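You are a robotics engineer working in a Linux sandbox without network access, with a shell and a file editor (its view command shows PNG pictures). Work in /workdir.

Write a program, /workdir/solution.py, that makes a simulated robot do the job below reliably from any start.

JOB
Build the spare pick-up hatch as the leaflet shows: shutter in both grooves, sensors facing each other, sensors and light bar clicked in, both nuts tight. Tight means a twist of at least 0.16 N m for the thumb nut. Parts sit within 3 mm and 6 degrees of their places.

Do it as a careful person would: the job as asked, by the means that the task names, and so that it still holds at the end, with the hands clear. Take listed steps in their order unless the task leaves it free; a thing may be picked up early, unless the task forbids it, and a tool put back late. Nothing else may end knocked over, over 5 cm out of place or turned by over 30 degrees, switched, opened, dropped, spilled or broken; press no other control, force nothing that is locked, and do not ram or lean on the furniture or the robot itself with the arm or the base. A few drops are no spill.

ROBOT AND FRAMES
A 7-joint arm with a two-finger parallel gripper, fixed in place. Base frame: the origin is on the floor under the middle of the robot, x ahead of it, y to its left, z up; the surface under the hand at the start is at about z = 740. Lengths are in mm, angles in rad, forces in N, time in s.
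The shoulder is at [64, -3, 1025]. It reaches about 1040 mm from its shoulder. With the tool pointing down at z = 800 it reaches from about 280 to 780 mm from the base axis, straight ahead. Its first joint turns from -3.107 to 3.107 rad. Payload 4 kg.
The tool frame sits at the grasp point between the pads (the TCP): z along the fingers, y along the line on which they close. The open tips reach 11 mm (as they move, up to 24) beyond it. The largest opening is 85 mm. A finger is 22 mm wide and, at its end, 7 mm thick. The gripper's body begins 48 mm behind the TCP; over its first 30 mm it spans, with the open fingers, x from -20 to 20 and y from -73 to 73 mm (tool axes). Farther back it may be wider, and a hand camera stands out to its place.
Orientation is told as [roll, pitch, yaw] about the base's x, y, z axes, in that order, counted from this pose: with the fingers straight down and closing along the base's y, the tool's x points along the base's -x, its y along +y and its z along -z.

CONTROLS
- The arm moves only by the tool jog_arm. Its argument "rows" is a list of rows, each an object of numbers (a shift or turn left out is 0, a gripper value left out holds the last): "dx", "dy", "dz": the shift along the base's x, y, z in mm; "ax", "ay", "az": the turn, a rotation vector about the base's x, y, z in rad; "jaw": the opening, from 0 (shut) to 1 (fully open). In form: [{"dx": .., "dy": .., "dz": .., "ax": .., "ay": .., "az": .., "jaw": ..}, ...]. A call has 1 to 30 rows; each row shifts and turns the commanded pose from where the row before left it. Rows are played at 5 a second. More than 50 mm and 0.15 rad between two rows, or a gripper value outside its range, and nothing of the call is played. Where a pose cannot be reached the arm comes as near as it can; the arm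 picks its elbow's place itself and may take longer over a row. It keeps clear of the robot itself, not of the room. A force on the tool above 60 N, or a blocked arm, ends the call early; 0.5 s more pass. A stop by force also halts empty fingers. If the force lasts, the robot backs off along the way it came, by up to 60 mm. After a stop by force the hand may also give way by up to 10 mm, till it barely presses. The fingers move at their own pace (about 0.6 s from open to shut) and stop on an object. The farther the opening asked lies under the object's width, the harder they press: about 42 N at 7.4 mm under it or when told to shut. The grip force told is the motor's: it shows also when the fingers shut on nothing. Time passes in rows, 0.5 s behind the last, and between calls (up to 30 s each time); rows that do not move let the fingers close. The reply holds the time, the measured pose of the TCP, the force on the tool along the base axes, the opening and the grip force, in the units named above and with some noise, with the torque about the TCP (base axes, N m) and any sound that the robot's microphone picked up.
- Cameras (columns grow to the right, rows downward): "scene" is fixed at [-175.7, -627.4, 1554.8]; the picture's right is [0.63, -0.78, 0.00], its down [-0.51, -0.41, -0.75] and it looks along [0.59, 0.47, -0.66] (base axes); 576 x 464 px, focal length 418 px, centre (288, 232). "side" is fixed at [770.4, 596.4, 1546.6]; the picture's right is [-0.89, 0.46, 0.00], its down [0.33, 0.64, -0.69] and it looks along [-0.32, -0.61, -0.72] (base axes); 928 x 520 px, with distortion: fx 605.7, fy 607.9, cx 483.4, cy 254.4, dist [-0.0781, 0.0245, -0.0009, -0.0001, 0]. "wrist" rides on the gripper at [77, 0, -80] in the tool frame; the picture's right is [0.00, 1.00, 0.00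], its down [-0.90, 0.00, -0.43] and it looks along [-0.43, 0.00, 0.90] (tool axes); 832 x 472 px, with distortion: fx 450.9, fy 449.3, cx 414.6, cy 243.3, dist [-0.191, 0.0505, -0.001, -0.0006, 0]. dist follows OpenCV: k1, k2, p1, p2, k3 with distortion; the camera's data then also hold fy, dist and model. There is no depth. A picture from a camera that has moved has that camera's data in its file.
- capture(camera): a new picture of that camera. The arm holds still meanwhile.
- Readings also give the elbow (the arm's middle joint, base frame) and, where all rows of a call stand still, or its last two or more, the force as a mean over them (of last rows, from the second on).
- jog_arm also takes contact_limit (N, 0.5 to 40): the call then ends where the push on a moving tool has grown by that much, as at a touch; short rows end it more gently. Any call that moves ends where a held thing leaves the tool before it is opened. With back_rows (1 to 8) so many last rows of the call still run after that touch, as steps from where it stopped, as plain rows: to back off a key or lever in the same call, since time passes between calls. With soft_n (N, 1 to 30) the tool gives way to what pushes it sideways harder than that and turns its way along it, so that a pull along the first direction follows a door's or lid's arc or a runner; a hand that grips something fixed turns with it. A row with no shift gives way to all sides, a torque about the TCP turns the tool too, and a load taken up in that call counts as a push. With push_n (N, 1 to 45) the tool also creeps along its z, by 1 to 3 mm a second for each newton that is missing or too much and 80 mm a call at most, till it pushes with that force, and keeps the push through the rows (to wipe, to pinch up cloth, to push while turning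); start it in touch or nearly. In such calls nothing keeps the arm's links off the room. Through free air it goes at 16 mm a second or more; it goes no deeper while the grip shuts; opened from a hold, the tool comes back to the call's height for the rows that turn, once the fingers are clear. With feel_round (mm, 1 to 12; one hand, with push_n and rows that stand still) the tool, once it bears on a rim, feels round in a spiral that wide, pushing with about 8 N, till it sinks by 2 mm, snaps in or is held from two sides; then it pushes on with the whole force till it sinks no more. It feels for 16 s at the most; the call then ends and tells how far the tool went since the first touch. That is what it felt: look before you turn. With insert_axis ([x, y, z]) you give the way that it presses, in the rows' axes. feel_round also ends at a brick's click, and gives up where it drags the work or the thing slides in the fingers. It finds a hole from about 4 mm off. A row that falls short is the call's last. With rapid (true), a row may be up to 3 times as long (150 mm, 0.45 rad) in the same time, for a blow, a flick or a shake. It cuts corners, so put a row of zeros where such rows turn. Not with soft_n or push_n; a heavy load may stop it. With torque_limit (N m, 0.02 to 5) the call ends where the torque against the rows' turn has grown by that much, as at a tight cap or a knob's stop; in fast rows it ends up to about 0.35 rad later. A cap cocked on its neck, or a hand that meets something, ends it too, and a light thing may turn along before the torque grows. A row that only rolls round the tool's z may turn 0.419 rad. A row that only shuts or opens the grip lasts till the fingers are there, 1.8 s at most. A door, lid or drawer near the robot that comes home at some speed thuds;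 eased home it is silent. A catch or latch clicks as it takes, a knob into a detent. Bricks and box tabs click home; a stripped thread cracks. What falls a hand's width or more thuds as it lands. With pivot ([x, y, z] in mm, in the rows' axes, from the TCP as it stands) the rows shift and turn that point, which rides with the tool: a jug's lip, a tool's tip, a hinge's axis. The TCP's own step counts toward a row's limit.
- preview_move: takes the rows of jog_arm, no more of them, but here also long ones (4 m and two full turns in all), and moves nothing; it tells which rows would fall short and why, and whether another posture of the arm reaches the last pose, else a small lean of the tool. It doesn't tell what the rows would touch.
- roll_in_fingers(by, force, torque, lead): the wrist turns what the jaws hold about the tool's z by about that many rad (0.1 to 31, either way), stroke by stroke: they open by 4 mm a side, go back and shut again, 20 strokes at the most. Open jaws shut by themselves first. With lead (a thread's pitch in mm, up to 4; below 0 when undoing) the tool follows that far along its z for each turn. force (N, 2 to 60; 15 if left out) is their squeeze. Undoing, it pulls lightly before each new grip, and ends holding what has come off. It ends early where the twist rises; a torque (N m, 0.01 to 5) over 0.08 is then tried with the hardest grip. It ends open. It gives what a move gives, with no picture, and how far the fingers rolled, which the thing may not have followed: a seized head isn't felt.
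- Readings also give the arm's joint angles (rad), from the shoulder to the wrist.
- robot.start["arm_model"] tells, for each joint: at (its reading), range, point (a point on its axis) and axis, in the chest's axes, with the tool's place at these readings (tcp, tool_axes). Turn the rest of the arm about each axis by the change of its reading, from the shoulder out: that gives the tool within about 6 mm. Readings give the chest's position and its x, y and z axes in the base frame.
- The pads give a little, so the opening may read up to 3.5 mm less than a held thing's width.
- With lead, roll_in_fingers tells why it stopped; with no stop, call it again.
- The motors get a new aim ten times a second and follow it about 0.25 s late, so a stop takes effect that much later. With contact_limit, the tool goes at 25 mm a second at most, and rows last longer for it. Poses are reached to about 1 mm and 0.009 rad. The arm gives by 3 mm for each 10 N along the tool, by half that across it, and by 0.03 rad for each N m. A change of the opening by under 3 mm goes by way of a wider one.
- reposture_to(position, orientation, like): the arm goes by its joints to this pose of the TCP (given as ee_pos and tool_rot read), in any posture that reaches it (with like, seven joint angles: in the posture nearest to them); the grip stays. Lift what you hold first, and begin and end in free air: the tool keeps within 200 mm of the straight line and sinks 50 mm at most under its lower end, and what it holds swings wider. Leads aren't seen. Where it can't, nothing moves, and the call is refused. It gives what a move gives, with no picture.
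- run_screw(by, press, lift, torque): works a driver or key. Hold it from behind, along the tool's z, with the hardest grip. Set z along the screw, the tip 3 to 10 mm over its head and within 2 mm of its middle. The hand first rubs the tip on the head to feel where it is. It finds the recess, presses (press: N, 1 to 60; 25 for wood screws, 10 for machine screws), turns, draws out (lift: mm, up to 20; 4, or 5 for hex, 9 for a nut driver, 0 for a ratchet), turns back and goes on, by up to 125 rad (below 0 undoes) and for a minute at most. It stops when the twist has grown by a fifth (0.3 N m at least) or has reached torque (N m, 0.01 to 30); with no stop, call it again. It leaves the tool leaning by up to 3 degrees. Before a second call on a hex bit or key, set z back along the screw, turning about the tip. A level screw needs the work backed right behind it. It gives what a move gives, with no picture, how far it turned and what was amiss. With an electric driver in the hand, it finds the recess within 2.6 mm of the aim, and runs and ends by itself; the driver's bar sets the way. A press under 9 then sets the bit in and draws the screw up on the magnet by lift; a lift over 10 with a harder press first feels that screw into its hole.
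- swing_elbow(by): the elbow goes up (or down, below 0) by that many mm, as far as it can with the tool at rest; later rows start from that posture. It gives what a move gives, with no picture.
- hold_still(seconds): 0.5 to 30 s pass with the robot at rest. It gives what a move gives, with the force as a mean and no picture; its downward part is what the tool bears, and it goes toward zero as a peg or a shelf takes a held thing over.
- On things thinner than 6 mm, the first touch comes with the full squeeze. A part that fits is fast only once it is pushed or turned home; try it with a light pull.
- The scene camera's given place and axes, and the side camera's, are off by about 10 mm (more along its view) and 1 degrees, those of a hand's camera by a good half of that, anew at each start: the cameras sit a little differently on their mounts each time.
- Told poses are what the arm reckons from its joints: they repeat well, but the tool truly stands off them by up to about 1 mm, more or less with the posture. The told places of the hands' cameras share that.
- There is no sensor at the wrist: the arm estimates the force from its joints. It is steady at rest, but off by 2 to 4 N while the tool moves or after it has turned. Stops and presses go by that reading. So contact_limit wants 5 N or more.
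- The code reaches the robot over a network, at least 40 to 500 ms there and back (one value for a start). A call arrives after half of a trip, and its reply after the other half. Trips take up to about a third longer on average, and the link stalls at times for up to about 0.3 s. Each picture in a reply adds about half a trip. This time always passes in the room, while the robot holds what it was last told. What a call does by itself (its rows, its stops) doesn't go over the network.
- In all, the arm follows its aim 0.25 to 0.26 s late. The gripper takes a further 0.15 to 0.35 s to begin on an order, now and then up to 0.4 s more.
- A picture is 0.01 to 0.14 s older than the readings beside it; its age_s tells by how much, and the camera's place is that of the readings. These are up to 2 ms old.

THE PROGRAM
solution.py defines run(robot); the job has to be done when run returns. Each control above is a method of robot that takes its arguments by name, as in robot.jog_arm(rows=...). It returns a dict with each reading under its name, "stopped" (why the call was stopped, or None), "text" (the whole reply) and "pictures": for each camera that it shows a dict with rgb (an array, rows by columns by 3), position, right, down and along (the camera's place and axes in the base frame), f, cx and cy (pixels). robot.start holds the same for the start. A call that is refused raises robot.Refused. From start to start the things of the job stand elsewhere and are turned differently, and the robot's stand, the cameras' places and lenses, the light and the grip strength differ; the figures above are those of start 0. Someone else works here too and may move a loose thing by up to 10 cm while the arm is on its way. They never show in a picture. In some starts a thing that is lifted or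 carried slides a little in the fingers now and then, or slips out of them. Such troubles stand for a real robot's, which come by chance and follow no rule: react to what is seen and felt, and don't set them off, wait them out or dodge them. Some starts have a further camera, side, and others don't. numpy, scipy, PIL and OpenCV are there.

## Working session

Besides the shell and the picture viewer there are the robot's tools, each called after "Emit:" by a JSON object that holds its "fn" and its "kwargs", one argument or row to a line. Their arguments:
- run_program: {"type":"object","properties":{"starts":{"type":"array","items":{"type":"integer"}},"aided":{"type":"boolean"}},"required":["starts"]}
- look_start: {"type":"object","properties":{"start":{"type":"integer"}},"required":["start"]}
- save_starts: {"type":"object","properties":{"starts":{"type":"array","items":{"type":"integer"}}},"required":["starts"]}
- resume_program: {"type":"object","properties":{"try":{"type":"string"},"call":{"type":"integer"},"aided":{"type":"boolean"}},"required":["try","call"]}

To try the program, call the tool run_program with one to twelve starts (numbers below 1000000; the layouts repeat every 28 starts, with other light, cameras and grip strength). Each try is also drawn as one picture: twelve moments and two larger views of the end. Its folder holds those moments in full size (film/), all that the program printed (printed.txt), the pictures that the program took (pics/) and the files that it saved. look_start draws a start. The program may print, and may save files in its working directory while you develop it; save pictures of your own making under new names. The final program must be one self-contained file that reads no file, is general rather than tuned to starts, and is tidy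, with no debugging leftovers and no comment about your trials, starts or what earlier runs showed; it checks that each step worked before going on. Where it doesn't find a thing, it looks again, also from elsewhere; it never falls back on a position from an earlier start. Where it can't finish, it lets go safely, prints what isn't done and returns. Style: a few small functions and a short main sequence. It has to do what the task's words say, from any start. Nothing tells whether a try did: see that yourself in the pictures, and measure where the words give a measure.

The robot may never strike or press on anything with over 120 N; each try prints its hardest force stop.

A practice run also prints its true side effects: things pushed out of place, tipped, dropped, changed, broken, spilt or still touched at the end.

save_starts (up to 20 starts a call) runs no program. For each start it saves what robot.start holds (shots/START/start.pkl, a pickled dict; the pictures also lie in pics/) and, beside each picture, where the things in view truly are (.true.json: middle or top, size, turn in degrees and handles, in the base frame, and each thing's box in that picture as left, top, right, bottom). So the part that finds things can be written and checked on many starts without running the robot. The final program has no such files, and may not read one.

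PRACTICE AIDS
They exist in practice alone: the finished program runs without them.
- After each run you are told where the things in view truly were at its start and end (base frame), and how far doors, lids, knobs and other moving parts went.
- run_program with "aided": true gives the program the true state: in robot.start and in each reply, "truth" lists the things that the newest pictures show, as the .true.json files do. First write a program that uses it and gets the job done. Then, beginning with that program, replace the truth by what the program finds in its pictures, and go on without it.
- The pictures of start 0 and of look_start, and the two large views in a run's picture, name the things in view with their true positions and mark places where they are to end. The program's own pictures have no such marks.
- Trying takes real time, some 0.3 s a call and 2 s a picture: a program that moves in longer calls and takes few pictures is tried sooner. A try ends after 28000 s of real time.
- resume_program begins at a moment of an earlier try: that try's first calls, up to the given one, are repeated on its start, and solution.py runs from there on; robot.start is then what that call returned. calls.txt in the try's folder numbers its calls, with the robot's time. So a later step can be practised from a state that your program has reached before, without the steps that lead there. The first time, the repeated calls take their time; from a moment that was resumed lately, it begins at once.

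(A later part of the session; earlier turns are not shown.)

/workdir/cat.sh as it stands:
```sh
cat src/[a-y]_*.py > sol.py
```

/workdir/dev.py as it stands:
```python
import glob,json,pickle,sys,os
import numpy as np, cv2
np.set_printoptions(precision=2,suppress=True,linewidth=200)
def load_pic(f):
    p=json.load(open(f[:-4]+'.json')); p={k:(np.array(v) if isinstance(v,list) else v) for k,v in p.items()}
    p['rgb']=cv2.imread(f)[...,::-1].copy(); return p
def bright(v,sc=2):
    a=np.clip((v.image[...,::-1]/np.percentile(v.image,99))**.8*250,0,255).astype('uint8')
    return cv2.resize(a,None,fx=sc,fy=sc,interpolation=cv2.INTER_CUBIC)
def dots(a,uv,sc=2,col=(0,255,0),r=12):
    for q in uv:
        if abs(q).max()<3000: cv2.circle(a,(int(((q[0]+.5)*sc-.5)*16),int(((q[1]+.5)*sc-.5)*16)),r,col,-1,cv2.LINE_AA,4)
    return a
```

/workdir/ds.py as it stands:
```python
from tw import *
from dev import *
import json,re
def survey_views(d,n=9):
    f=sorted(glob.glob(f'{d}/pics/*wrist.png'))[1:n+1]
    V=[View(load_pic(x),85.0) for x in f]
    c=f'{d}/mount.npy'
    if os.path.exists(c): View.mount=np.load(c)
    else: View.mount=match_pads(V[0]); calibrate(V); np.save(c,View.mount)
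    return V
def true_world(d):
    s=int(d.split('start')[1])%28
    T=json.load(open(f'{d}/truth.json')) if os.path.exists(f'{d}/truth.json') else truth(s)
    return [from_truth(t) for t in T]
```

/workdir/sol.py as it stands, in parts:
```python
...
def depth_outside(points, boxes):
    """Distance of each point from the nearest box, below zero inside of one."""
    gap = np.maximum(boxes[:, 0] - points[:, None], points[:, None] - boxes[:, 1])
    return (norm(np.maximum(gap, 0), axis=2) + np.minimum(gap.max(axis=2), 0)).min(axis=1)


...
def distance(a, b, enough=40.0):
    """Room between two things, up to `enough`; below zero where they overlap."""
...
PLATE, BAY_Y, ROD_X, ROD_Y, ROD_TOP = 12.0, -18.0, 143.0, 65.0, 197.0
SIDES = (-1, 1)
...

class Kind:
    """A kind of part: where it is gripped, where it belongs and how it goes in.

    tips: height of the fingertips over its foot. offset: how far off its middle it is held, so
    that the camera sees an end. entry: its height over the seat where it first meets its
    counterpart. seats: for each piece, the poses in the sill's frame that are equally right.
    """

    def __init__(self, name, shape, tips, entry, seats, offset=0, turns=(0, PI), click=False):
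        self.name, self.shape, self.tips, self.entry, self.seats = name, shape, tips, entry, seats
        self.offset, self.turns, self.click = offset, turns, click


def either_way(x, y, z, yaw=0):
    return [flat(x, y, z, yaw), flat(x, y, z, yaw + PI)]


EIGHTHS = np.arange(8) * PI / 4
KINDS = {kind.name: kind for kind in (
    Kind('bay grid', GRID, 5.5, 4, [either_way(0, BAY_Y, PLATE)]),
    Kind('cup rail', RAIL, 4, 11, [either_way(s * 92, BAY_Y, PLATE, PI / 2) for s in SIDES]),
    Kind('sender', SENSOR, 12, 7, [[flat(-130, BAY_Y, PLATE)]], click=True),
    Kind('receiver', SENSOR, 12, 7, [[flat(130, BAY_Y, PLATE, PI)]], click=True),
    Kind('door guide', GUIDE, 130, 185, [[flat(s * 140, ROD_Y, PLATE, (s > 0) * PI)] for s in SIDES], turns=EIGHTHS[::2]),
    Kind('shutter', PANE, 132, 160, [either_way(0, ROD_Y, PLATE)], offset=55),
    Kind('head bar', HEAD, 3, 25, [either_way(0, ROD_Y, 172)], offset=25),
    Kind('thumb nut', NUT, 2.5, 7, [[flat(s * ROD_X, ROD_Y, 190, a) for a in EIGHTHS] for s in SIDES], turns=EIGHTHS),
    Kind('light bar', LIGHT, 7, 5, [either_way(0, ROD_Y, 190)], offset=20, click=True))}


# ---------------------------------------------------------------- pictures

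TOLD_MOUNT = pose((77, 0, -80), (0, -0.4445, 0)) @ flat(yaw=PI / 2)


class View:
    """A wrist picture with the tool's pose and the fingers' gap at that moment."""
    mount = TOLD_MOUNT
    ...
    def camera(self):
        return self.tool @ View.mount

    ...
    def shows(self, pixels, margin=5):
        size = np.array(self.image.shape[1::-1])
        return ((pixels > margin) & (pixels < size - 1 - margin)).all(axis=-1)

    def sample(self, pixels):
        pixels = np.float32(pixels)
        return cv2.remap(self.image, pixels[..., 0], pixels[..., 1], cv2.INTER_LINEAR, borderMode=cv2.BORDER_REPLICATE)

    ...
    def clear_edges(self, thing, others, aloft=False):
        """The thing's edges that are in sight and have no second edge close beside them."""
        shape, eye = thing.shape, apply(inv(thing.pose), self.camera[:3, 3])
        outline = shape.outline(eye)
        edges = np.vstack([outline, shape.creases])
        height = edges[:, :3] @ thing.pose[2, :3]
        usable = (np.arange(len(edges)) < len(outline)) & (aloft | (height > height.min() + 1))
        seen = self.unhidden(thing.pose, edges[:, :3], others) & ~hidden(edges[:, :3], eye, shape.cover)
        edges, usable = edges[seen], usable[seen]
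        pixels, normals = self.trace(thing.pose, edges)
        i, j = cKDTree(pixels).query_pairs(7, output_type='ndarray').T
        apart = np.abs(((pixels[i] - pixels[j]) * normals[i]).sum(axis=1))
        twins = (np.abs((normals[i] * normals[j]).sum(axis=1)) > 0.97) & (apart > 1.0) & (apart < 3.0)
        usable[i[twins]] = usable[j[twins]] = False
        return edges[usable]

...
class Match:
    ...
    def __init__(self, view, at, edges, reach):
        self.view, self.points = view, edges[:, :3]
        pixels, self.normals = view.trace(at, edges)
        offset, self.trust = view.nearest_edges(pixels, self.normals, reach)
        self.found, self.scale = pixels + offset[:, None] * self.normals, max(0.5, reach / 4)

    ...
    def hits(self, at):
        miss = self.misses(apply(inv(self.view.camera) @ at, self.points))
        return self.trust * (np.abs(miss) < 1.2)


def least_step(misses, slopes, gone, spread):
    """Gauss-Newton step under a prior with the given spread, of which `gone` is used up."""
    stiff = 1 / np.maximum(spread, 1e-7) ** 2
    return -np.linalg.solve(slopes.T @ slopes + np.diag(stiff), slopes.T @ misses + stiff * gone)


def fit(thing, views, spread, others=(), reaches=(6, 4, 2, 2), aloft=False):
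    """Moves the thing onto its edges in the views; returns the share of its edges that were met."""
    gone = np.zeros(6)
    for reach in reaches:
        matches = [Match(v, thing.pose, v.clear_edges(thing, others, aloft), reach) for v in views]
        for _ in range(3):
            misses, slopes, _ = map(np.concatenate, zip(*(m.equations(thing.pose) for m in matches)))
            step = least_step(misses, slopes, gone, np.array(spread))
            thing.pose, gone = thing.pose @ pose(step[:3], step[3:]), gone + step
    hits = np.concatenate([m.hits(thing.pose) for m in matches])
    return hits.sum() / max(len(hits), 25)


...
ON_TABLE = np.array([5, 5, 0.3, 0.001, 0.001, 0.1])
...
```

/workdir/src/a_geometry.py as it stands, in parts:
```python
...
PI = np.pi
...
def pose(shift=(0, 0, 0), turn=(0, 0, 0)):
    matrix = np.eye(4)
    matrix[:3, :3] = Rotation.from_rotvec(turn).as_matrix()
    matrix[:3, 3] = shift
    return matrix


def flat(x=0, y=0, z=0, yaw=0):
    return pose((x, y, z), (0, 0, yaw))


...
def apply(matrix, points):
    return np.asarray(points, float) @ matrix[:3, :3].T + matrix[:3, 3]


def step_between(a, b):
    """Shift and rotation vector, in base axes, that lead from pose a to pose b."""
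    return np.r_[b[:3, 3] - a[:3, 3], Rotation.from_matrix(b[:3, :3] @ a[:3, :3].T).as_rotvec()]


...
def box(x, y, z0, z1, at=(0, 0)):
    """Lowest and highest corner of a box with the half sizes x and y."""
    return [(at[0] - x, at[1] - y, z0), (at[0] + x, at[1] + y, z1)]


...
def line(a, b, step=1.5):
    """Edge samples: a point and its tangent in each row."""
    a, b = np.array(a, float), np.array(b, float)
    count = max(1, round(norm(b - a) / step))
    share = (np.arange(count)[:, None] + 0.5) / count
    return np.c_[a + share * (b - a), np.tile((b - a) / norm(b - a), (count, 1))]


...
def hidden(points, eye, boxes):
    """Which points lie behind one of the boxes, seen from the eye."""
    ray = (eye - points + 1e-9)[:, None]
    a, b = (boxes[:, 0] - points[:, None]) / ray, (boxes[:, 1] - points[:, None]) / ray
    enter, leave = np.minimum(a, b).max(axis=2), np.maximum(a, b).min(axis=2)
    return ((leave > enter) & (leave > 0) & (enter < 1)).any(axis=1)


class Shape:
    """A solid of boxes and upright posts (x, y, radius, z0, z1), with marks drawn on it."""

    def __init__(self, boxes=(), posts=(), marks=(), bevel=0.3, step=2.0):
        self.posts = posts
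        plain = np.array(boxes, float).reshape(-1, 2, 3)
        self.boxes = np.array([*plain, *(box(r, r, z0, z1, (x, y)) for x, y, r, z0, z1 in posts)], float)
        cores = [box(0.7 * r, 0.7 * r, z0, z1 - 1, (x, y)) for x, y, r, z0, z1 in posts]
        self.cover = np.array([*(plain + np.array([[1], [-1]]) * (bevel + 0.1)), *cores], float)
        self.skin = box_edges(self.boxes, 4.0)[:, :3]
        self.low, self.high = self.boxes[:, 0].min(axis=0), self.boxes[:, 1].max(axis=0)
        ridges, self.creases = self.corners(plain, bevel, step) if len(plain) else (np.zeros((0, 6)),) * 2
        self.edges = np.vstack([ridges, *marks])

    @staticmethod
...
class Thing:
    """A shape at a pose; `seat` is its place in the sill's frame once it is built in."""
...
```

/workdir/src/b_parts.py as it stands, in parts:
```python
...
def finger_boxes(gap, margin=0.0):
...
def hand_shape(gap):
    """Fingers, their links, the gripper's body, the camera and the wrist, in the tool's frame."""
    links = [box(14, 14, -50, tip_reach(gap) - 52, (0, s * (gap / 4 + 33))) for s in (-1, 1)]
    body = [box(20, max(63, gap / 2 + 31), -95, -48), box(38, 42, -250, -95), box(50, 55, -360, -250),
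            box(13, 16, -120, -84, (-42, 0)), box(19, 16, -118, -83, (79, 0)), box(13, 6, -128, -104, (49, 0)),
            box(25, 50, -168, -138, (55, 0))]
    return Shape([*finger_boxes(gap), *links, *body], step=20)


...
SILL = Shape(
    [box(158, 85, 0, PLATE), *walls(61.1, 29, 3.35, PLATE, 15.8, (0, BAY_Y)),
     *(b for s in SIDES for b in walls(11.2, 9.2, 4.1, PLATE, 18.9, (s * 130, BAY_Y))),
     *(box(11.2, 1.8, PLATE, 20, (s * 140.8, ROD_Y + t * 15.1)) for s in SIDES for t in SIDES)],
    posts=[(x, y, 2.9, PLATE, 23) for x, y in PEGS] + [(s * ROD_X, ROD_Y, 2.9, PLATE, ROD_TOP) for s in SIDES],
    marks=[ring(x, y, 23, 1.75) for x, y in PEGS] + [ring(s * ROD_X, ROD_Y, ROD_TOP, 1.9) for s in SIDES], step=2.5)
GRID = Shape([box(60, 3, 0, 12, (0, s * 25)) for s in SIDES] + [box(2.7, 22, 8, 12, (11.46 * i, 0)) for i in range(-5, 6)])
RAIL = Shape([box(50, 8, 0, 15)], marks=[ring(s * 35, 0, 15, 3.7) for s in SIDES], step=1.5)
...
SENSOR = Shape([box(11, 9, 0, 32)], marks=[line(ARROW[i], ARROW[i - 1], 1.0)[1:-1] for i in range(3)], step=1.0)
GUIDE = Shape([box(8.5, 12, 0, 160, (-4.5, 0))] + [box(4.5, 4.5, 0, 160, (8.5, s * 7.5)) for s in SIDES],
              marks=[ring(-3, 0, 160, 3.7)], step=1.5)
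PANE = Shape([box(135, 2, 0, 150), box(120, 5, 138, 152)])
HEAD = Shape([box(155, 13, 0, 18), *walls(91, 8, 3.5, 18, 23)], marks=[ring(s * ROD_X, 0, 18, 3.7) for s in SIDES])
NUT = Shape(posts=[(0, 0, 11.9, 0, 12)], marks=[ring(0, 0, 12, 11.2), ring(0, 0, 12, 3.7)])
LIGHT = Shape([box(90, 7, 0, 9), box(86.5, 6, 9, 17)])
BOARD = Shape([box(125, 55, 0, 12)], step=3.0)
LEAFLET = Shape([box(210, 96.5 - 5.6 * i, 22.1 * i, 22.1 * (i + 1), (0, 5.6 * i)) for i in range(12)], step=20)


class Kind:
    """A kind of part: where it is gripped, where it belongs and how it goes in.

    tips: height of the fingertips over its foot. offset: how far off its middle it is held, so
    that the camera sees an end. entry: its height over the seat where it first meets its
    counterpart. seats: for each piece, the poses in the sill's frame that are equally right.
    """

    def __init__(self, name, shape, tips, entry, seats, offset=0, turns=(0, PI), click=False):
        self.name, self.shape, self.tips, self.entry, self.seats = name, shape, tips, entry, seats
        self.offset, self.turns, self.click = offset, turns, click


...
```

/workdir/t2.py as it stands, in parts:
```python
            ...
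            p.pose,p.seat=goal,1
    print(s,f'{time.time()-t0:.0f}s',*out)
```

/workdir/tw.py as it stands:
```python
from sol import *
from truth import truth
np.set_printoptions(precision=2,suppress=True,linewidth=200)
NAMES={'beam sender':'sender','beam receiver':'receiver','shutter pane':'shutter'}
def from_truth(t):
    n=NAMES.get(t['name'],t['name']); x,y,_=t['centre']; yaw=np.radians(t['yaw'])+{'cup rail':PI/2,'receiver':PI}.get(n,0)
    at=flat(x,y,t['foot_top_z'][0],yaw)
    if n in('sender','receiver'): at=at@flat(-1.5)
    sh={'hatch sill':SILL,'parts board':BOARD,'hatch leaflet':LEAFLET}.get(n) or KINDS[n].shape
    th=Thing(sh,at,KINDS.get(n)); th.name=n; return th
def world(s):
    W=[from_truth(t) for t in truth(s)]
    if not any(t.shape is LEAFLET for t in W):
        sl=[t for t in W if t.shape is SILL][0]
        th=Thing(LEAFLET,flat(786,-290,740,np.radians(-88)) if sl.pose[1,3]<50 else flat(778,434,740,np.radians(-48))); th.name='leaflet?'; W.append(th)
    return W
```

View /workdir/v/a.png

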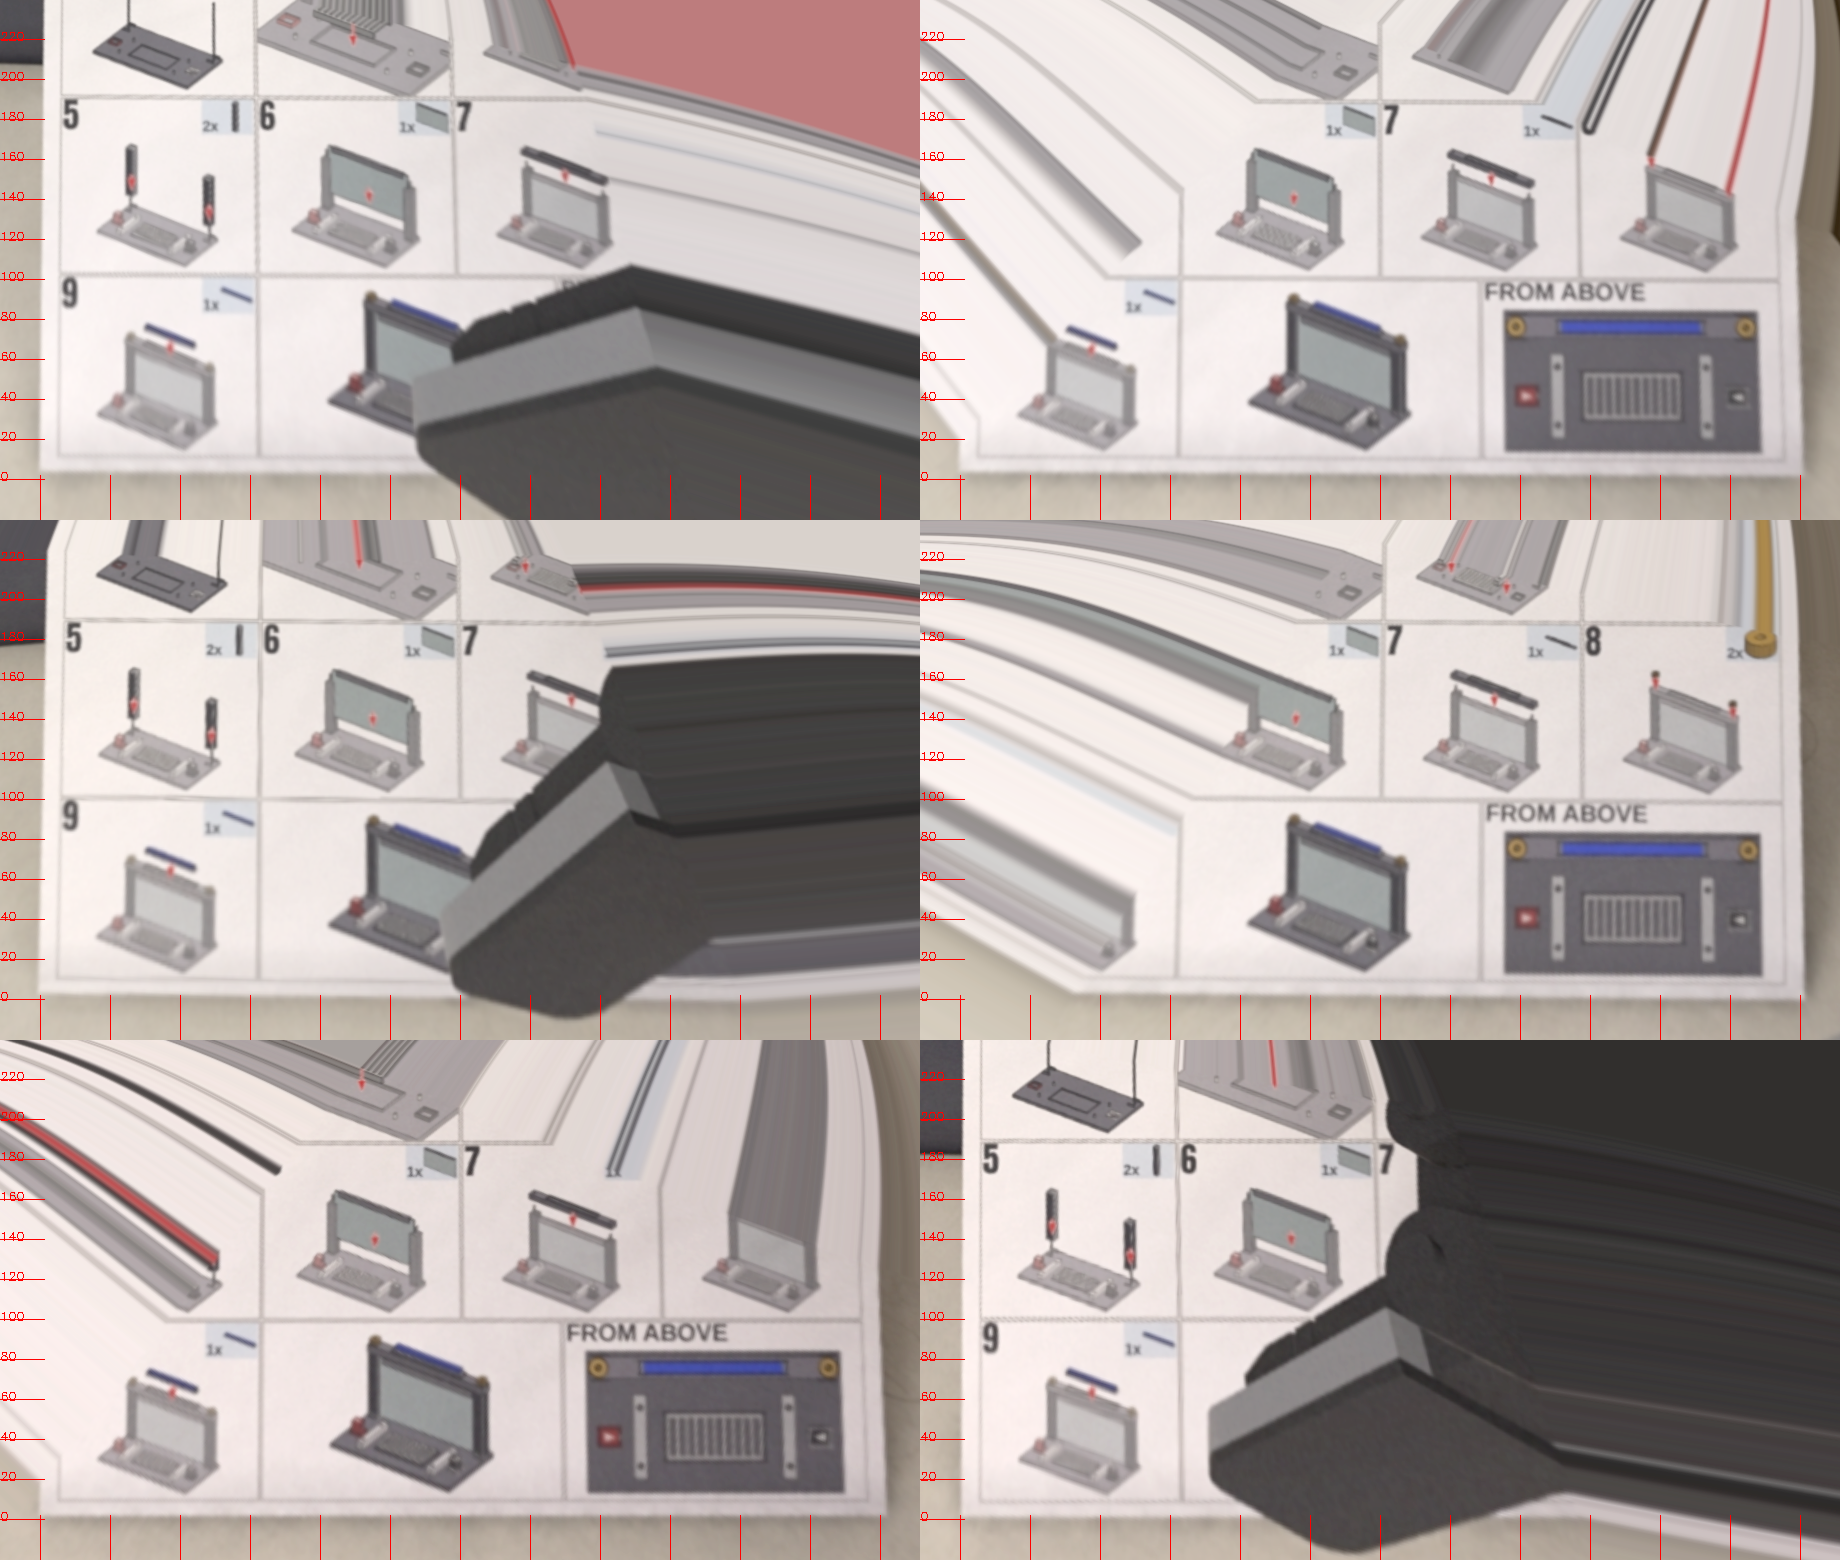

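```bash
cd /workdir && python - <<'E'
s=open('src/a_geometry.py').read()
s=s.replace('''    """A solid of boxes and upright posts (x, y, radius, z0, z1), with marks drawn on it."""

    def __init__(self, boxes=(), posts=(), marks=(), bevel=0.3, step=2.0):''','''    """A solid of boxes and upright posts (x, y, radius, z0, z1), with marks drawn on it.

    Rough boxes only bound the thing: their edges are not looked for in pictures.
    """

    def __init__(self, boxes=(), posts=(), marks=(), rough=(), bevel=0.3, step=2.0):''')
s=s.replace("self.boxes = np.array([*plain, *(box","self.boxes = np.array([*plain, *rough, *(box")
s=s.replace("*cores], float)","*cores], float).reshape(-1, 2, 3)")
s=s.replace("self.edges = np.vstack([ridges, *marks])","self.edges = np.vstack([ridges, *marks])")
open('src/a_geometry.py','w').write(s)
s=open('src/b_parts.py').read()
s=s.replace("Shape([*finger_boxes(gap), *links, *body], step=20)","Shape(rough=[*finger_boxes(gap), *links, *body])")
old=s[s.index("LEAFLET = "):s.index("class Kind")]
new='''SHEET = pose((0, -96.5, 0), (1.1, 0, 0))
LEAFLET = Shape(rough=[box(210, 96.5 - 5.6 * i, 22.1 * i, 22.1 * (i + 1), (0, 5.6 * i)) for i in range(12)],
                marks=[line(*apply(SHEET, [(u0, w0, 0), (u1, w1, 0)]), 3.0) for u0, w0, u1, w1 in (
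                    (-210, 2.5, 210, 2.5), (-200, 100, 200, 100), (62, 13, 190, 13), (62, 84, 190, 84),
                    (-210, 2.5, -210, 200), (210, 2.5, 210, 200), (62, 13, 62, 84), (190, 13, 190, 84))])


'''
s=s.replace(old,new)
open('src/b_parts.py','w').write(s)
E
cat > src/d_search.py <<'E'
# ---------------------------------------------------------------- search

CELL = 1.5


def hand_mask(view):
    """A picture that is 1 wherever the fingers do not cover the view."""
    mask = np.ones(view.image.shape[:2], np.float32)
    for low, high in hand_shape(round(view.gap)).boxes[:8]:
        corners = view.pixels(apply(view.tool, list(product(*zip(low - 2, high + 2)))))
        cv2.fillConvexPoly(mask, cv2.convexHull(np.int32(corners)), 0)
    return mask


class Survey:
    """Views of a patch of the table, searched for things by the level edges on their tops."""

    def __init__(self, views, table, low, high):
        self.views, self.table, self.low, self.fields = views, table, np.array(low), {}
        self.size = np.int32(np.ceil((high - self.low) / CELL / 8))

    def field(self, height):
        """The edges' directions (as doubled angles) on a level plane, as a mean over the views."""
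        if height not in self.fields:
            x, y = np.meshgrid(*(self.low[i] + CELL * (8 * np.arange(self.size[i]) + 3.5) for i in (0, 1)))
            total, count = 0, 0
            for view in self.views:
                pixels = np.float32(view.pixels(np.dstack([x, y, 0 * x + self.table + height])))
                pixels = cv2.resize(pixels, None, fx=8, fy=8)
                seen = cv2.erode(cv2.remap(hand_mask(view), pixels, None, cv2.INTER_NEAREST), None)[..., None]
                image = cv2.remap(np.log(view.image + 10), pixels, None, cv2.INTER_LINEAR)
                gx, gy = cv2.Sobel(image, -1, 1, 0), cv2.Sobel(image, -1, 0, 1)
                xx, yy, xy = (cv2.transform(a * b, np.ones((1, 3))) for a, b in ((gx, gx), (gy, gy), (gx, gy)))
                total = total + np.dstack([yy - xx, -2 * xy]) * (seen / (xx + yy + 0.25)[..., None])
                count = count + seen
            self.fields[height] = total / (count + 0.3)
        return self.fields[height]

    def peaks(self, shape, rest, count):
        """The poses at which the shape, lying in the rest pose, fits the edges best."""
        layers = top_layers(shape, rest)
        radius = max(norm(edges[:, :2], axis=1).max() for edges in layers.values())
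        shrink = 1 if radius < 70 else 2 if radius < 200 else 4
        cell, fields = CELL * shrink, {}
        for height in layers:
            small = cv2.resize(self.field(height), None, fx=1 / shrink, fy=1 / shrink, interpolation=cv2.INTER_AREA)
            fields[height] = cv2.GaussianBlur(small, (0, 0), 0.6)
        best, best_yaw = -1, 0
        for yaw in np.arange(0, 2 * PI, min(0.17, 1.8 * cell / radius)):
            score = sum(cv2.matchTemplate(*padded(fields[height], edges, yaw, cell), cv2.TM_CCORR)
                        for height, edges in layers.items())
            best, best_yaw = np.maximum(score, best), np.where(score > best, yaw, best_yaw)
        rows, columns = np.nonzero(best == cv2.dilate(best, np.ones((7, 7))))
        order = np.argsort(-best[rows, columns])[:count]
        return [(best[r, c], flat(*(self.low + cell * np.array([c, r]) + (cell - CELL) / 2), self.table, best_yaw[r, c]) @ rest)
                for r, c in zip(rows[order], columns[order])]


def top_layers(shape, rest):
    """Level edges that are seen from above, by height: x, y, direction and weight in each row."""
    edges = shape.edges[~hidden(shape.edges[:, :3], apply(inv(rest), (0, 0, 1e6)), shape.cover)]
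    points, along = apply(rest, edges[:, :3]), edges[:, 3:] @ rest[:3, :3].T
    heights = np.where((np.abs(along[:, 2]) < 0.1) & (points[:, 2] > rest[2, 3] * (rest[2, 2] > 0.9) + 1), np.round(points[:, 2] / 3) * 3, -1)
    levels, counts = np.unique(heights[heights > 0], return_counts=True)
    levels = levels[counts > 0.08 * counts.sum()]
    used, lengthwise = np.isin(heights, levels), np.abs(along[:, 0]) > 0.7
    weight = np.where(lengthwise, (used & lengthwise).sum(), (used & ~lengthwise).sum()).clip(1) ** -0.6
    rows = np.c_[points[:, :2], np.arctan2(along[:, 1], along[:, 0]), weight / weight[used].sum()]
    return {level: rows[heights == level] for level in levels}


def padded(field, edges, yaw, cell):
    """The field with a rim, and the template of the edges turned by yaw."""
    spots = np.int32(np.round(edges[:, :2] @ flat(yaw=yaw)[:2, :2].T / cell))
    x, y = np.abs(spots).max(axis=0)
    template = np.zeros((2 * y + 1, 2 * x + 1, 2), np.float32)
    doubled = 2 * (edges[:, 2] + yaw)
    np.add.at(template, (spots[:, 1] + y, spots[:, 0] + x), edges[:, 3:] * np.c_[np.cos(doubled), np.sin(doubled)])
    return cv2.copyMakeBorder(field, y, y, x, x, cv2.BORDER_CONSTANT), template


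E
sh cat.sh; cat > t5.py <<'E'
from ds import *
import time
ON=np.array([5,5,.3,.001,.001,.1])
for d in sys.argv[1:]:
    V=survey_views(d); W=true_world(d); eyes=np.array([v.camera[:2,3] for v in V])
    S=Survey(V,740.3,eyes.min(0)-(300,300),eyes.max(0)+(500,330)); print(d,S.size*8)
    for name,sh,z in [('sill',SILL,0),('leaflet',LEAFLET,0),('board',BOARD,0),('pane',PANE,12),('guide',GUIDE,12),('head',HEAD,0),('grid',GRID,0),('light',LIGHT,0),('rail',RAIL,0),('sensor',SENSOR,0),('nut',NUT,0)]:
        t0=time.time(); P=S.peaks(sh,flat(z=z),6); t1=time.time(); o=[]
        for sc,at in P:
            th=Thing(sh,at); vs=[v for v in V if v.shows(v.pixels(apply(at,(0,0,sh.high[2]/2*(sh is not LEAFLET)))),-60)]
            try: su=fit(th,vs,ON,(),(5,3,2))
            except Exception as e: su=-1
            e=min([(norm((th.pose-w.pose)[:2,3]),np.degrees(step_between(th.pose,w.pose)[5])) for w in W if w.shape is sh]+[(99,0)])
            o.append(f'{sc:.2f}/{su:.2f}'+(f'*({e[0]:.0f},{e[1]:.0f})' if e[0]<15 else ''))
        print(f' {name} {t1-t0:.1f}+{time.time()-t1:.1f}s',*o)
E
python t5.py runs/009_start13 runs/012_start11
```

```text
runs/009_start13 [ 840 1040]
 sill 10.8+1.1s 0.55/0.86*(1,-0) 0.40/0.32 0.23/0.24 0.22/0.33 0.22/0.31 0.21/0.24
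 leaflet 2.9+0.1s 0.40/0.44 0.39/0.85*(1,-0) 0.38/0.34 0.38/0.22 0.36/0.35 0.36/0.25
 board 3.2+0.2s 0.41/0.62 0.32/0.45 0.31/0.40 0.30/0.34 0.29/0.30 0.29/0.28
 pane 4.8+0.2s 0.38/0.73*(2,180) 0.37/0.21 0.36/0.41 0.34/0.46 0.33/0.35 0.33/0.29
 guide 2.1+0.2s 0.50/0.94*(1,-1) 0.50/0.97*(1,-0) 0.30/0.20 0.27/0.16 0.26/0.24 0.25/0.17
 head 5.6+0.4s 0.47/0.95*(1,180) 0.38/0.29 0.32/0.54 0.31/0.36 0.31/0.49 0.30/0.55
 grid 16.5+0.5s 0.62/0.92*(0,180) 0.60/0.89*(11,-0) 0.56/0.86*(11,180) 0.54/0.84 0.50/0.80 0.49/0.78
 light 3.1+0.2s 0.63/0.79*(1,179) 0.42/0.67 0.41/0.61 0.38/0.77 0.37/0.45 0.35/0.42
 rail 6.0+0.1s 0.52/0.91*(1,0) 0.45/0.82*(1,0) 0.40/0.52 0.39/0.56 0.38/0.50 0.35/0.53
 sensor 2.0+0.1s 0.58/0.96*(1,2) 0.56/0.89*(1,2) 0.37/0.69 0.36/0.65 0.34/0.56 0.30/0.48
 nut 1.8+0.1s 0.74/0.93*(1,-75) 0.70/0.92*(0,19) 0.53/0.51 0.47/0.49 0.31/0.50 0.30/0.43
runs/012_start11 [ 744 1072]
 sill 9.9+0.9s 0.54/0.90*(2,0) 0.40/0.33 0.27/0.40 0.26/0.38 0.24/0.36 0.21/0.30
 leaflet 2.7+0.1s 0.40/0.76 0.37/0.96*(1,0) 0.35/0.22 0.34/0.37 0.34/0.32 0.33/0.22
 board 2.3+0.2s 0.50/0.73*(2,-0) 0.36/0.57 0.32/0.64 0.30/0.46 0.30/0.47 0.30/0.43
 pane 4.7+0.2s 0.34/0.71*(3,180) 0.33/0.57 0.32/0.57 0.32/0.50 0.31/0.25 0.31/0.22
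 guide 2.0+0.2s 0.58/0.99*(2,-0) 0.51/0.98*(1,-1) 0.33/0.18 0.26/0.18 0.26/0.14 0.26/0.20
 head 5.6+0.3s 0.44/0.86*(1,180) 0.33/0.45 0.30/0.36 0.29/0.35 0.29/0.40 0.29/0.35
 grid 14.5+0.4s 0.53/0.91*(2,-179) 0.49/0.87*(9,-180) 0.47/0.84*(14,-179) 0.46/0.81 0.43/0.76 0.40/0.72
 light 3.3+0.2s 0.63/0.97*(1,-180) 0.42/0.60 0.41/0.52 0.39/0.50 0.37/0.42 0.36/0.40
 rail 6.1+0.1s 0.54/0.90*(1,180) 0.40/0.86*(2,-180) 0.39/0.55 0.39/0.61 0.37/0.54 0.36/0.62
 sensor 2.0+0.1s 0.58/0.96*(1,-2) 0.54/0.98*(1,1) 0.36/0.70 0.35/0.58 0.35/0.66 0.34/0.50
 nut 1.8+0.1s 0.77/0.97*(2,-162) 0.75/0.98*(2,-18) 0.52/0.52 0.46/0.53 0.34/0.49 0.31/0.32
```

```bash
cd /workdir && python - <<'E'
s=open('src/b_parts.py').read()
old=s[s.index("class Kind"):]
new='''class Kind:
    """A kind of thing: how it is told apart, where it is gripped, where it belongs and how it goes in.

    red: whether its top is reddish. twins: wrong poses that look much like the right one.
    foot: height of what it stands on at first. tips: height of the fingertips over its foot.
    offset: how far off its middle it is held, so that the camera sees an end of it.
    entry: its height over the seat where it first meets its counterpart.
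    seats: for each piece, the poses in the sill's frame that are equally right.
    """

    def __init__(self, name, shape, tips=0, entry=0, seats=(), **traits):
        self.name, self.shape, self.tips, self.entry, self.seats = name, shape, tips, entry, seats
        self.red, self.twins, self.foot, self.offset, self.turns, self.clicks = None, (), 0, 0, (0, PI), False
        vars(self).update(traits)


def either_way(x, y, z, yaw=0):
    return [flat(x, y, z, yaw), flat(x, y, z, yaw + PI)]


EIGHTHS = np.arange(8) * PI / 4
BASE = Kind('sill', SILL, tips=PLATE + 2)
FIXTURES = [Kind('parts board', BOARD, red=True), Kind('leaflet', LEAFLET)]
PARTS = [
    Kind('bay grid', GRID, 5.5, 4, [either_way(0, BAY_Y, PLATE)], twins=[flat(s * 11.5) for s in SIDES]),
    Kind('cup rail', RAIL, 4, 11, [either_way(s * 92, BAY_Y, PLATE, PI / 2) for s in SIDES]),
    Kind('sender', SENSOR, 12, 7, [[flat(-130, BAY_Y, PLATE)]], red=True, twins=[flat(yaw=PI)], clicks=True),
    Kind('receiver', SENSOR, 12, 7, [[flat(130, BAY_Y, PLATE, PI)]], red=False, twins=[flat(yaw=PI)], clicks=True),
    Kind('door guide', GUIDE, 130, 185, [[flat(s * 140, ROD_Y, PLATE, (s > 0) * PI)] for s in SIDES],
         foot=12, turns=EIGHTHS[::2]),
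    Kind('shutter', PANE, 132, 160, [either_way(0, ROD_Y, PLATE)], foot=12, offset=55),
    Kind('head bar', HEAD, 3, 25, [either_way(0, ROD_Y, 172)], offset=25),
    Kind('thumb nut', NUT, 2.5, 7, [[flat(s * ROD_X, ROD_Y, 190, a) for a in EIGHTHS] for s in SIDES], turns=EIGHTHS),
    Kind('light bar', LIGHT, 7, 5, [either_way(0, ROD_Y, 190)], offset=20, clicks=True)]


'''
open('src/b_parts.py','w').write(s.replace(old,new))

s=open('src/c_vision.py').read()
s=s.replace("self.view, self.points = view, edges[:, :3]","self.view, self.points, self.lengthwise = view, edges[:, :3], np.abs(edges[:, 3]) > 0.7")
s=s.replace('''    return hits.sum() / max(len(hits), 25)
''','''    weights = balanced(np.concatenate([m.lengthwise for m in matches]))
    return hits @ weights * min(1, len(hits) / 25)
''')
s=s.replace('''def least_step(''','''def balanced(lengthwise):
    """Weights that give a long thing's few cross edges their say."""
    weights = np.where(lengthwise, lengthwise.sum(), (~lengthwise).sum()) ** -0.6
    return weights / max(weights.sum(), 1e-9)


def least_step(''')
s=s.replace("        i, j = cKDTree(pixels).query_pairs","        i, j = cKDTree(pixels.reshape(-1, 2)).query_pairs")
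open('src/c_vision.py','w').write(s)

s=open('src/d_search.py').read()
old=s[s.index("    def peaks("):s.index("def padded(")]
new='''    def peaks(self, shape, rest, count=14):
        """The poses at which the shape, lying in the rest pose, fits the edges best, with their scores."""
        layers = top_layers(shape, rest)
        spots = np.vstack(list(layers.values()))[:, :2]
        radius = norm(spots, axis=1).max()
        period = PI if cKDTree(spots).query(-spots)[0].max() < 2 else 2 * PI
        shrink = 1 if radius < 60 else 2 if radius < 200 else 4
        cell, fields = CELL * shrink, {}
        for height in layers:
            small = cv2.resize(self.field(height), None, fx=1 / shrink, fy=1 / shrink, interpolation=cv2.INTER_AREA)
            fields[height] = cv2.GaussianBlur(small, (0, 0), 0.6)
        best, best_yaw = -1, 0
        for yaw in np.arange(0, period, min(0.17, 1.8 * cell / radius)):
            score = sum(cv2.matchTemplate(*padded(fields[height], edges, yaw, cell), cv2.TM_CCORR)
                        for height, edges in layers.items())
            best, best_yaw = np.maximum(score, best), np.where(score > best, yaw, best_yaw)
        rows, columns = np.nonzero(best == cv2.dilate(best, np.ones((7, 7))))
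        order = np.argsort(-best[rows, columns])[:count]
        corner = self.low + (cell - CELL) / 2
        return [(best[r, c], flat(*(corner + cell * np.array([c, r])), self.table, best_yaw[r, c]) @ rest)
                for r, c in zip(rows[order], columns[order])]

    def find(self, kind, known):
        """The best match of this kind that the known things do not account for, or None."""
        matches = []
        for score, at in self.peaks(kind.shape, flat(z=kind.foot)):
            thing = Thing(kind.shape, at, kind)
            if any(overlap(thing, other) for other in known):
                continue
            views = [view for view in self.views if view.shows(view.pixels(apply(at, kind.shape.edges[:, :3]))).any()]
            support = fit(thing, views, ON_TABLE, known, (5, 3, 2)) if views else 0
            if support > 0.6 and kind.red in (None, is_red(thing, views)):
                matches.append((score * support ** 2, thing))
        merit, thing = max(matches, key=lambda match: match[0], default=(0, None))
        return thing if merit > 0.1 else None


def overlap(a, b):
    middle = apply(inv(b.pose) @ a.pose, [(a.shape.low + a.shape.high) / 2])
    return depth_outside(middle, b.shape.boxes)[0] < 3 or distance(a, b, 1) < -3


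def is_red(thing, views):
    low, high = thing.shape.low, thing.shape.high
    top = apply(thing.pose, [(x * high[0], y * high[1], high[2]) for x, y in product((-0.8, -0.4, 0.4, 0.8), (-0.75, 0.75))])
    colours = np.vstack([view.sample(view.pixels(top)[None])[0, view.shows(view.pixels(top))] for view in views])
    return len(colours) > 0 and np.median(colours[:, 0] / (colours[:, 1:].mean(axis=1) + 10)) > 1.27


def top_layers(shape, rest):
    """Level edges that are seen from above, by height: x, y, direction and weight in each row."""
    edges = shape.edges[~hidden(shape.edges[:, :3], apply(inv(rest), (0, 0, 1e6)), shape.cover)]
    points, along = apply(rest, edges[:, :3]), edges[:, 3:] @ rest[:3, :3].T
    level = (np.abs(along[:, 2]) < 0.1) & (points[:, 2] > apply(rest, shape.skin)[:, 2].min() + 1)
    heights = np.where(level, np.round(points[:, 2] / 3) * 3, -1)
    levels, counts = np.unique(heights[level], return_counts=True)
    levels = levels[counts > 0.08 * counts.sum()]
    used = np.isin(heights, levels)
    rows = np.c_[points[used, :2], np.arctan2(along[used, 1], along[used, 0]), balanced(np.abs(along[used, 0]) > 0.7)]
    return {height: rows[heights[used] == height] for height in levels}


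'''
s=s.replace(old,new).replace("CELL = 1.5\n","CELL = 1.5\nON_TABLE = np.array([5, 5, 0.3, 0.001, 0.001, 0.1])\n")
open('src/d_search.py','w').write(s)
s=open('tw.py').read()
s=s.replace("NAMES=","KINDS={k.name:k for k in PARTS}\nNAMES=")
open('tw.py','w').write(s)
E
sh cat.sh; cat > t5.py <<'E'
from ds import *
import sol,time
LOG=[]
_fit=sol.fit
for d in sys.argv[1:]:
    V=survey_views(d); W=true_world(d); eyes=np.array([v.camera[:2,3] for v in V]); t0=time.time()
    S=Survey(V,740.3,eyes.min(0)-(300,300),eyes.max(0)+(500,330)); K=[]; o=[]
    by={k.name:k for k in PARTS}
    for k in [BASE,*FIXTURES]+[by[n] for n in('door guide','door guide','shutter','head bar','bay grid','light bar','cup rail','cup rail','sender','receiver','thumb nut','thumb nut')]:
        th=S.find(k,K)
        if th is None: o.append(k.name+':NONE'); continue
        su=fit(th,V,ON_TABLE,K,(2,)); K.append(th)
        e=min([(norm((th.pose-w.pose)[:2,3]),np.degrees(step_between(th.pose,w.pose)[5])) for w in W if w.shape is k.shape and (k.shape is not SENSOR or w.kind is k)]+[(999,0)])
        bad=e[0]>4 or (abs(e[1])>4 and k.shape in(SILL,SENSOR,GUIDE,LEAFLET))
        o.append(f'{k.name.split()[-1]}:{su:.2f}'+(f'!!({e[0]:.0f},{e[1]:.0f})' if bad and e[0]<999 else '?' if bad else ''))
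    print(d,f'{time.time()-t0:.0f}s',*o,flush=True)
E
(python t5.py runs/009_start13 runs/012_start{0,1,5,10,11} > o1.txt 2>&1 &  python t5.py runs/012_start{12,16,22,24,25} > o2.txt 2>&1; wait); cat o1.txt o2.txt
```

```text
runs/009_start13 50s sill:0.87 parts board:NONE leaflet:0.84 guide:0.95 guide:0.90 shutter:0.72 bar:0.95 grid:0.92 bar:0.79 rail:0.90 rail:0.81 sender:0.96 receiver:0.89 nut:0.93 nut:0.93
runs/012_start0 49s sill:0.90 parts board:NONE leaflet:0.95 guide:0.98 guide:0.95 shutter:0.66 bar:0.91 grid:0.82 bar:0.90 rail:0.76 rail:0.80 sender:0.96 receiver:0.95 nut:0.97 nut:0.94
runs/012_start1 55s sill:0.89 parts board:NONE leaflet:0.92 guide:0.99 guide:0.99 shutter:0.78 bar:0.97 grid:0.63 bar:0.90 rail:0.97 rail:0.86 sender:0.97 receiver:0.98 nut:0.97 nut:0.92
runs/012_start5 57s sill:0.90 parts board:NONE leaflet:0.95 guide:0.98 guide:0.93 shutter:NONE bar:0.97 grid:0.81 bar:0.87 rail:0.93 rail:0.83 sender:0.95 receiver:0.95 nut:0.91 nut:0.91
runs/012_start10 52s sill:0.93 parts board:NONE leaflet:0.94 guide:0.98 guide:0.97 shutter:NONE bar:0.96 grid:0.92 bar:0.77 rail:0.91 rail:0.89 sender:0.95 receiver:0.95 nut:0.94 nut:0.98
runs/012_start11 48s sill:0.91 parts board:NONE leaflet:0.96 guide:1.00 guide:0.96 shutter:0.70 bar:0.90 grid:0.87!!(5,-180) bar:0.95 rail:0.90 rail:0.85 sender:0.98 receiver:0.97 nut:0.98 nut:0.98
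runs/012_start12 51s sill:0.91 parts board:NONE leaflet:0.77? guide:1.00 guide:0.96 shutter:NONE bar:0.95 grid:0.84 bar:0.92 rail:0.90 rail:0.86 sender:0.98 receiver:0.95 nut:0.93 nut:0.96
runs/012_start16 49s sill:0.88 parts board:NONE leaflet:0.95 guide:0.99 guide:0.96 shutter:NONE bar:0.97 grid:0.86!!(11,-0) bar:0.80 rail:0.95 rail:0.86 sender:0.98 receiver:0.94 nut:0.95 nut:0.92
runs/012_start22 52s sill:0.93 parts board:NONE leaflet:0.96!!(4,-0) guide:0.97 guide:0.98 shutter:0.73 bar:0.95 grid:0.95 bar:0.93 rail:0.95 rail:0.93 sender:0.99 receiver:0.98 nut:0.94 nut:0.90
runs/012_start24 52s sill:0.93 parts board:NONE leaflet:0.96? guide:0.97 guide:0.97 shutter:0.79 bar:0.94 grid:0.93 bar:0.87 rail:0.87 rail:0.86 sender:0.97 receiver:0.96 nut:0.92 nut:0.92
runs/012_start25 50s sill:0.94 parts board:NONE leaflet:0.91? guide:0.98 guide:0.98 shutter:0.79!!(4,-179) bar:0.98 grid:0.94 bar:0.97 rail:0.93 rail:0.95 sender:0.99 receiver:0.97 nut:0.96 nut:0.88
```

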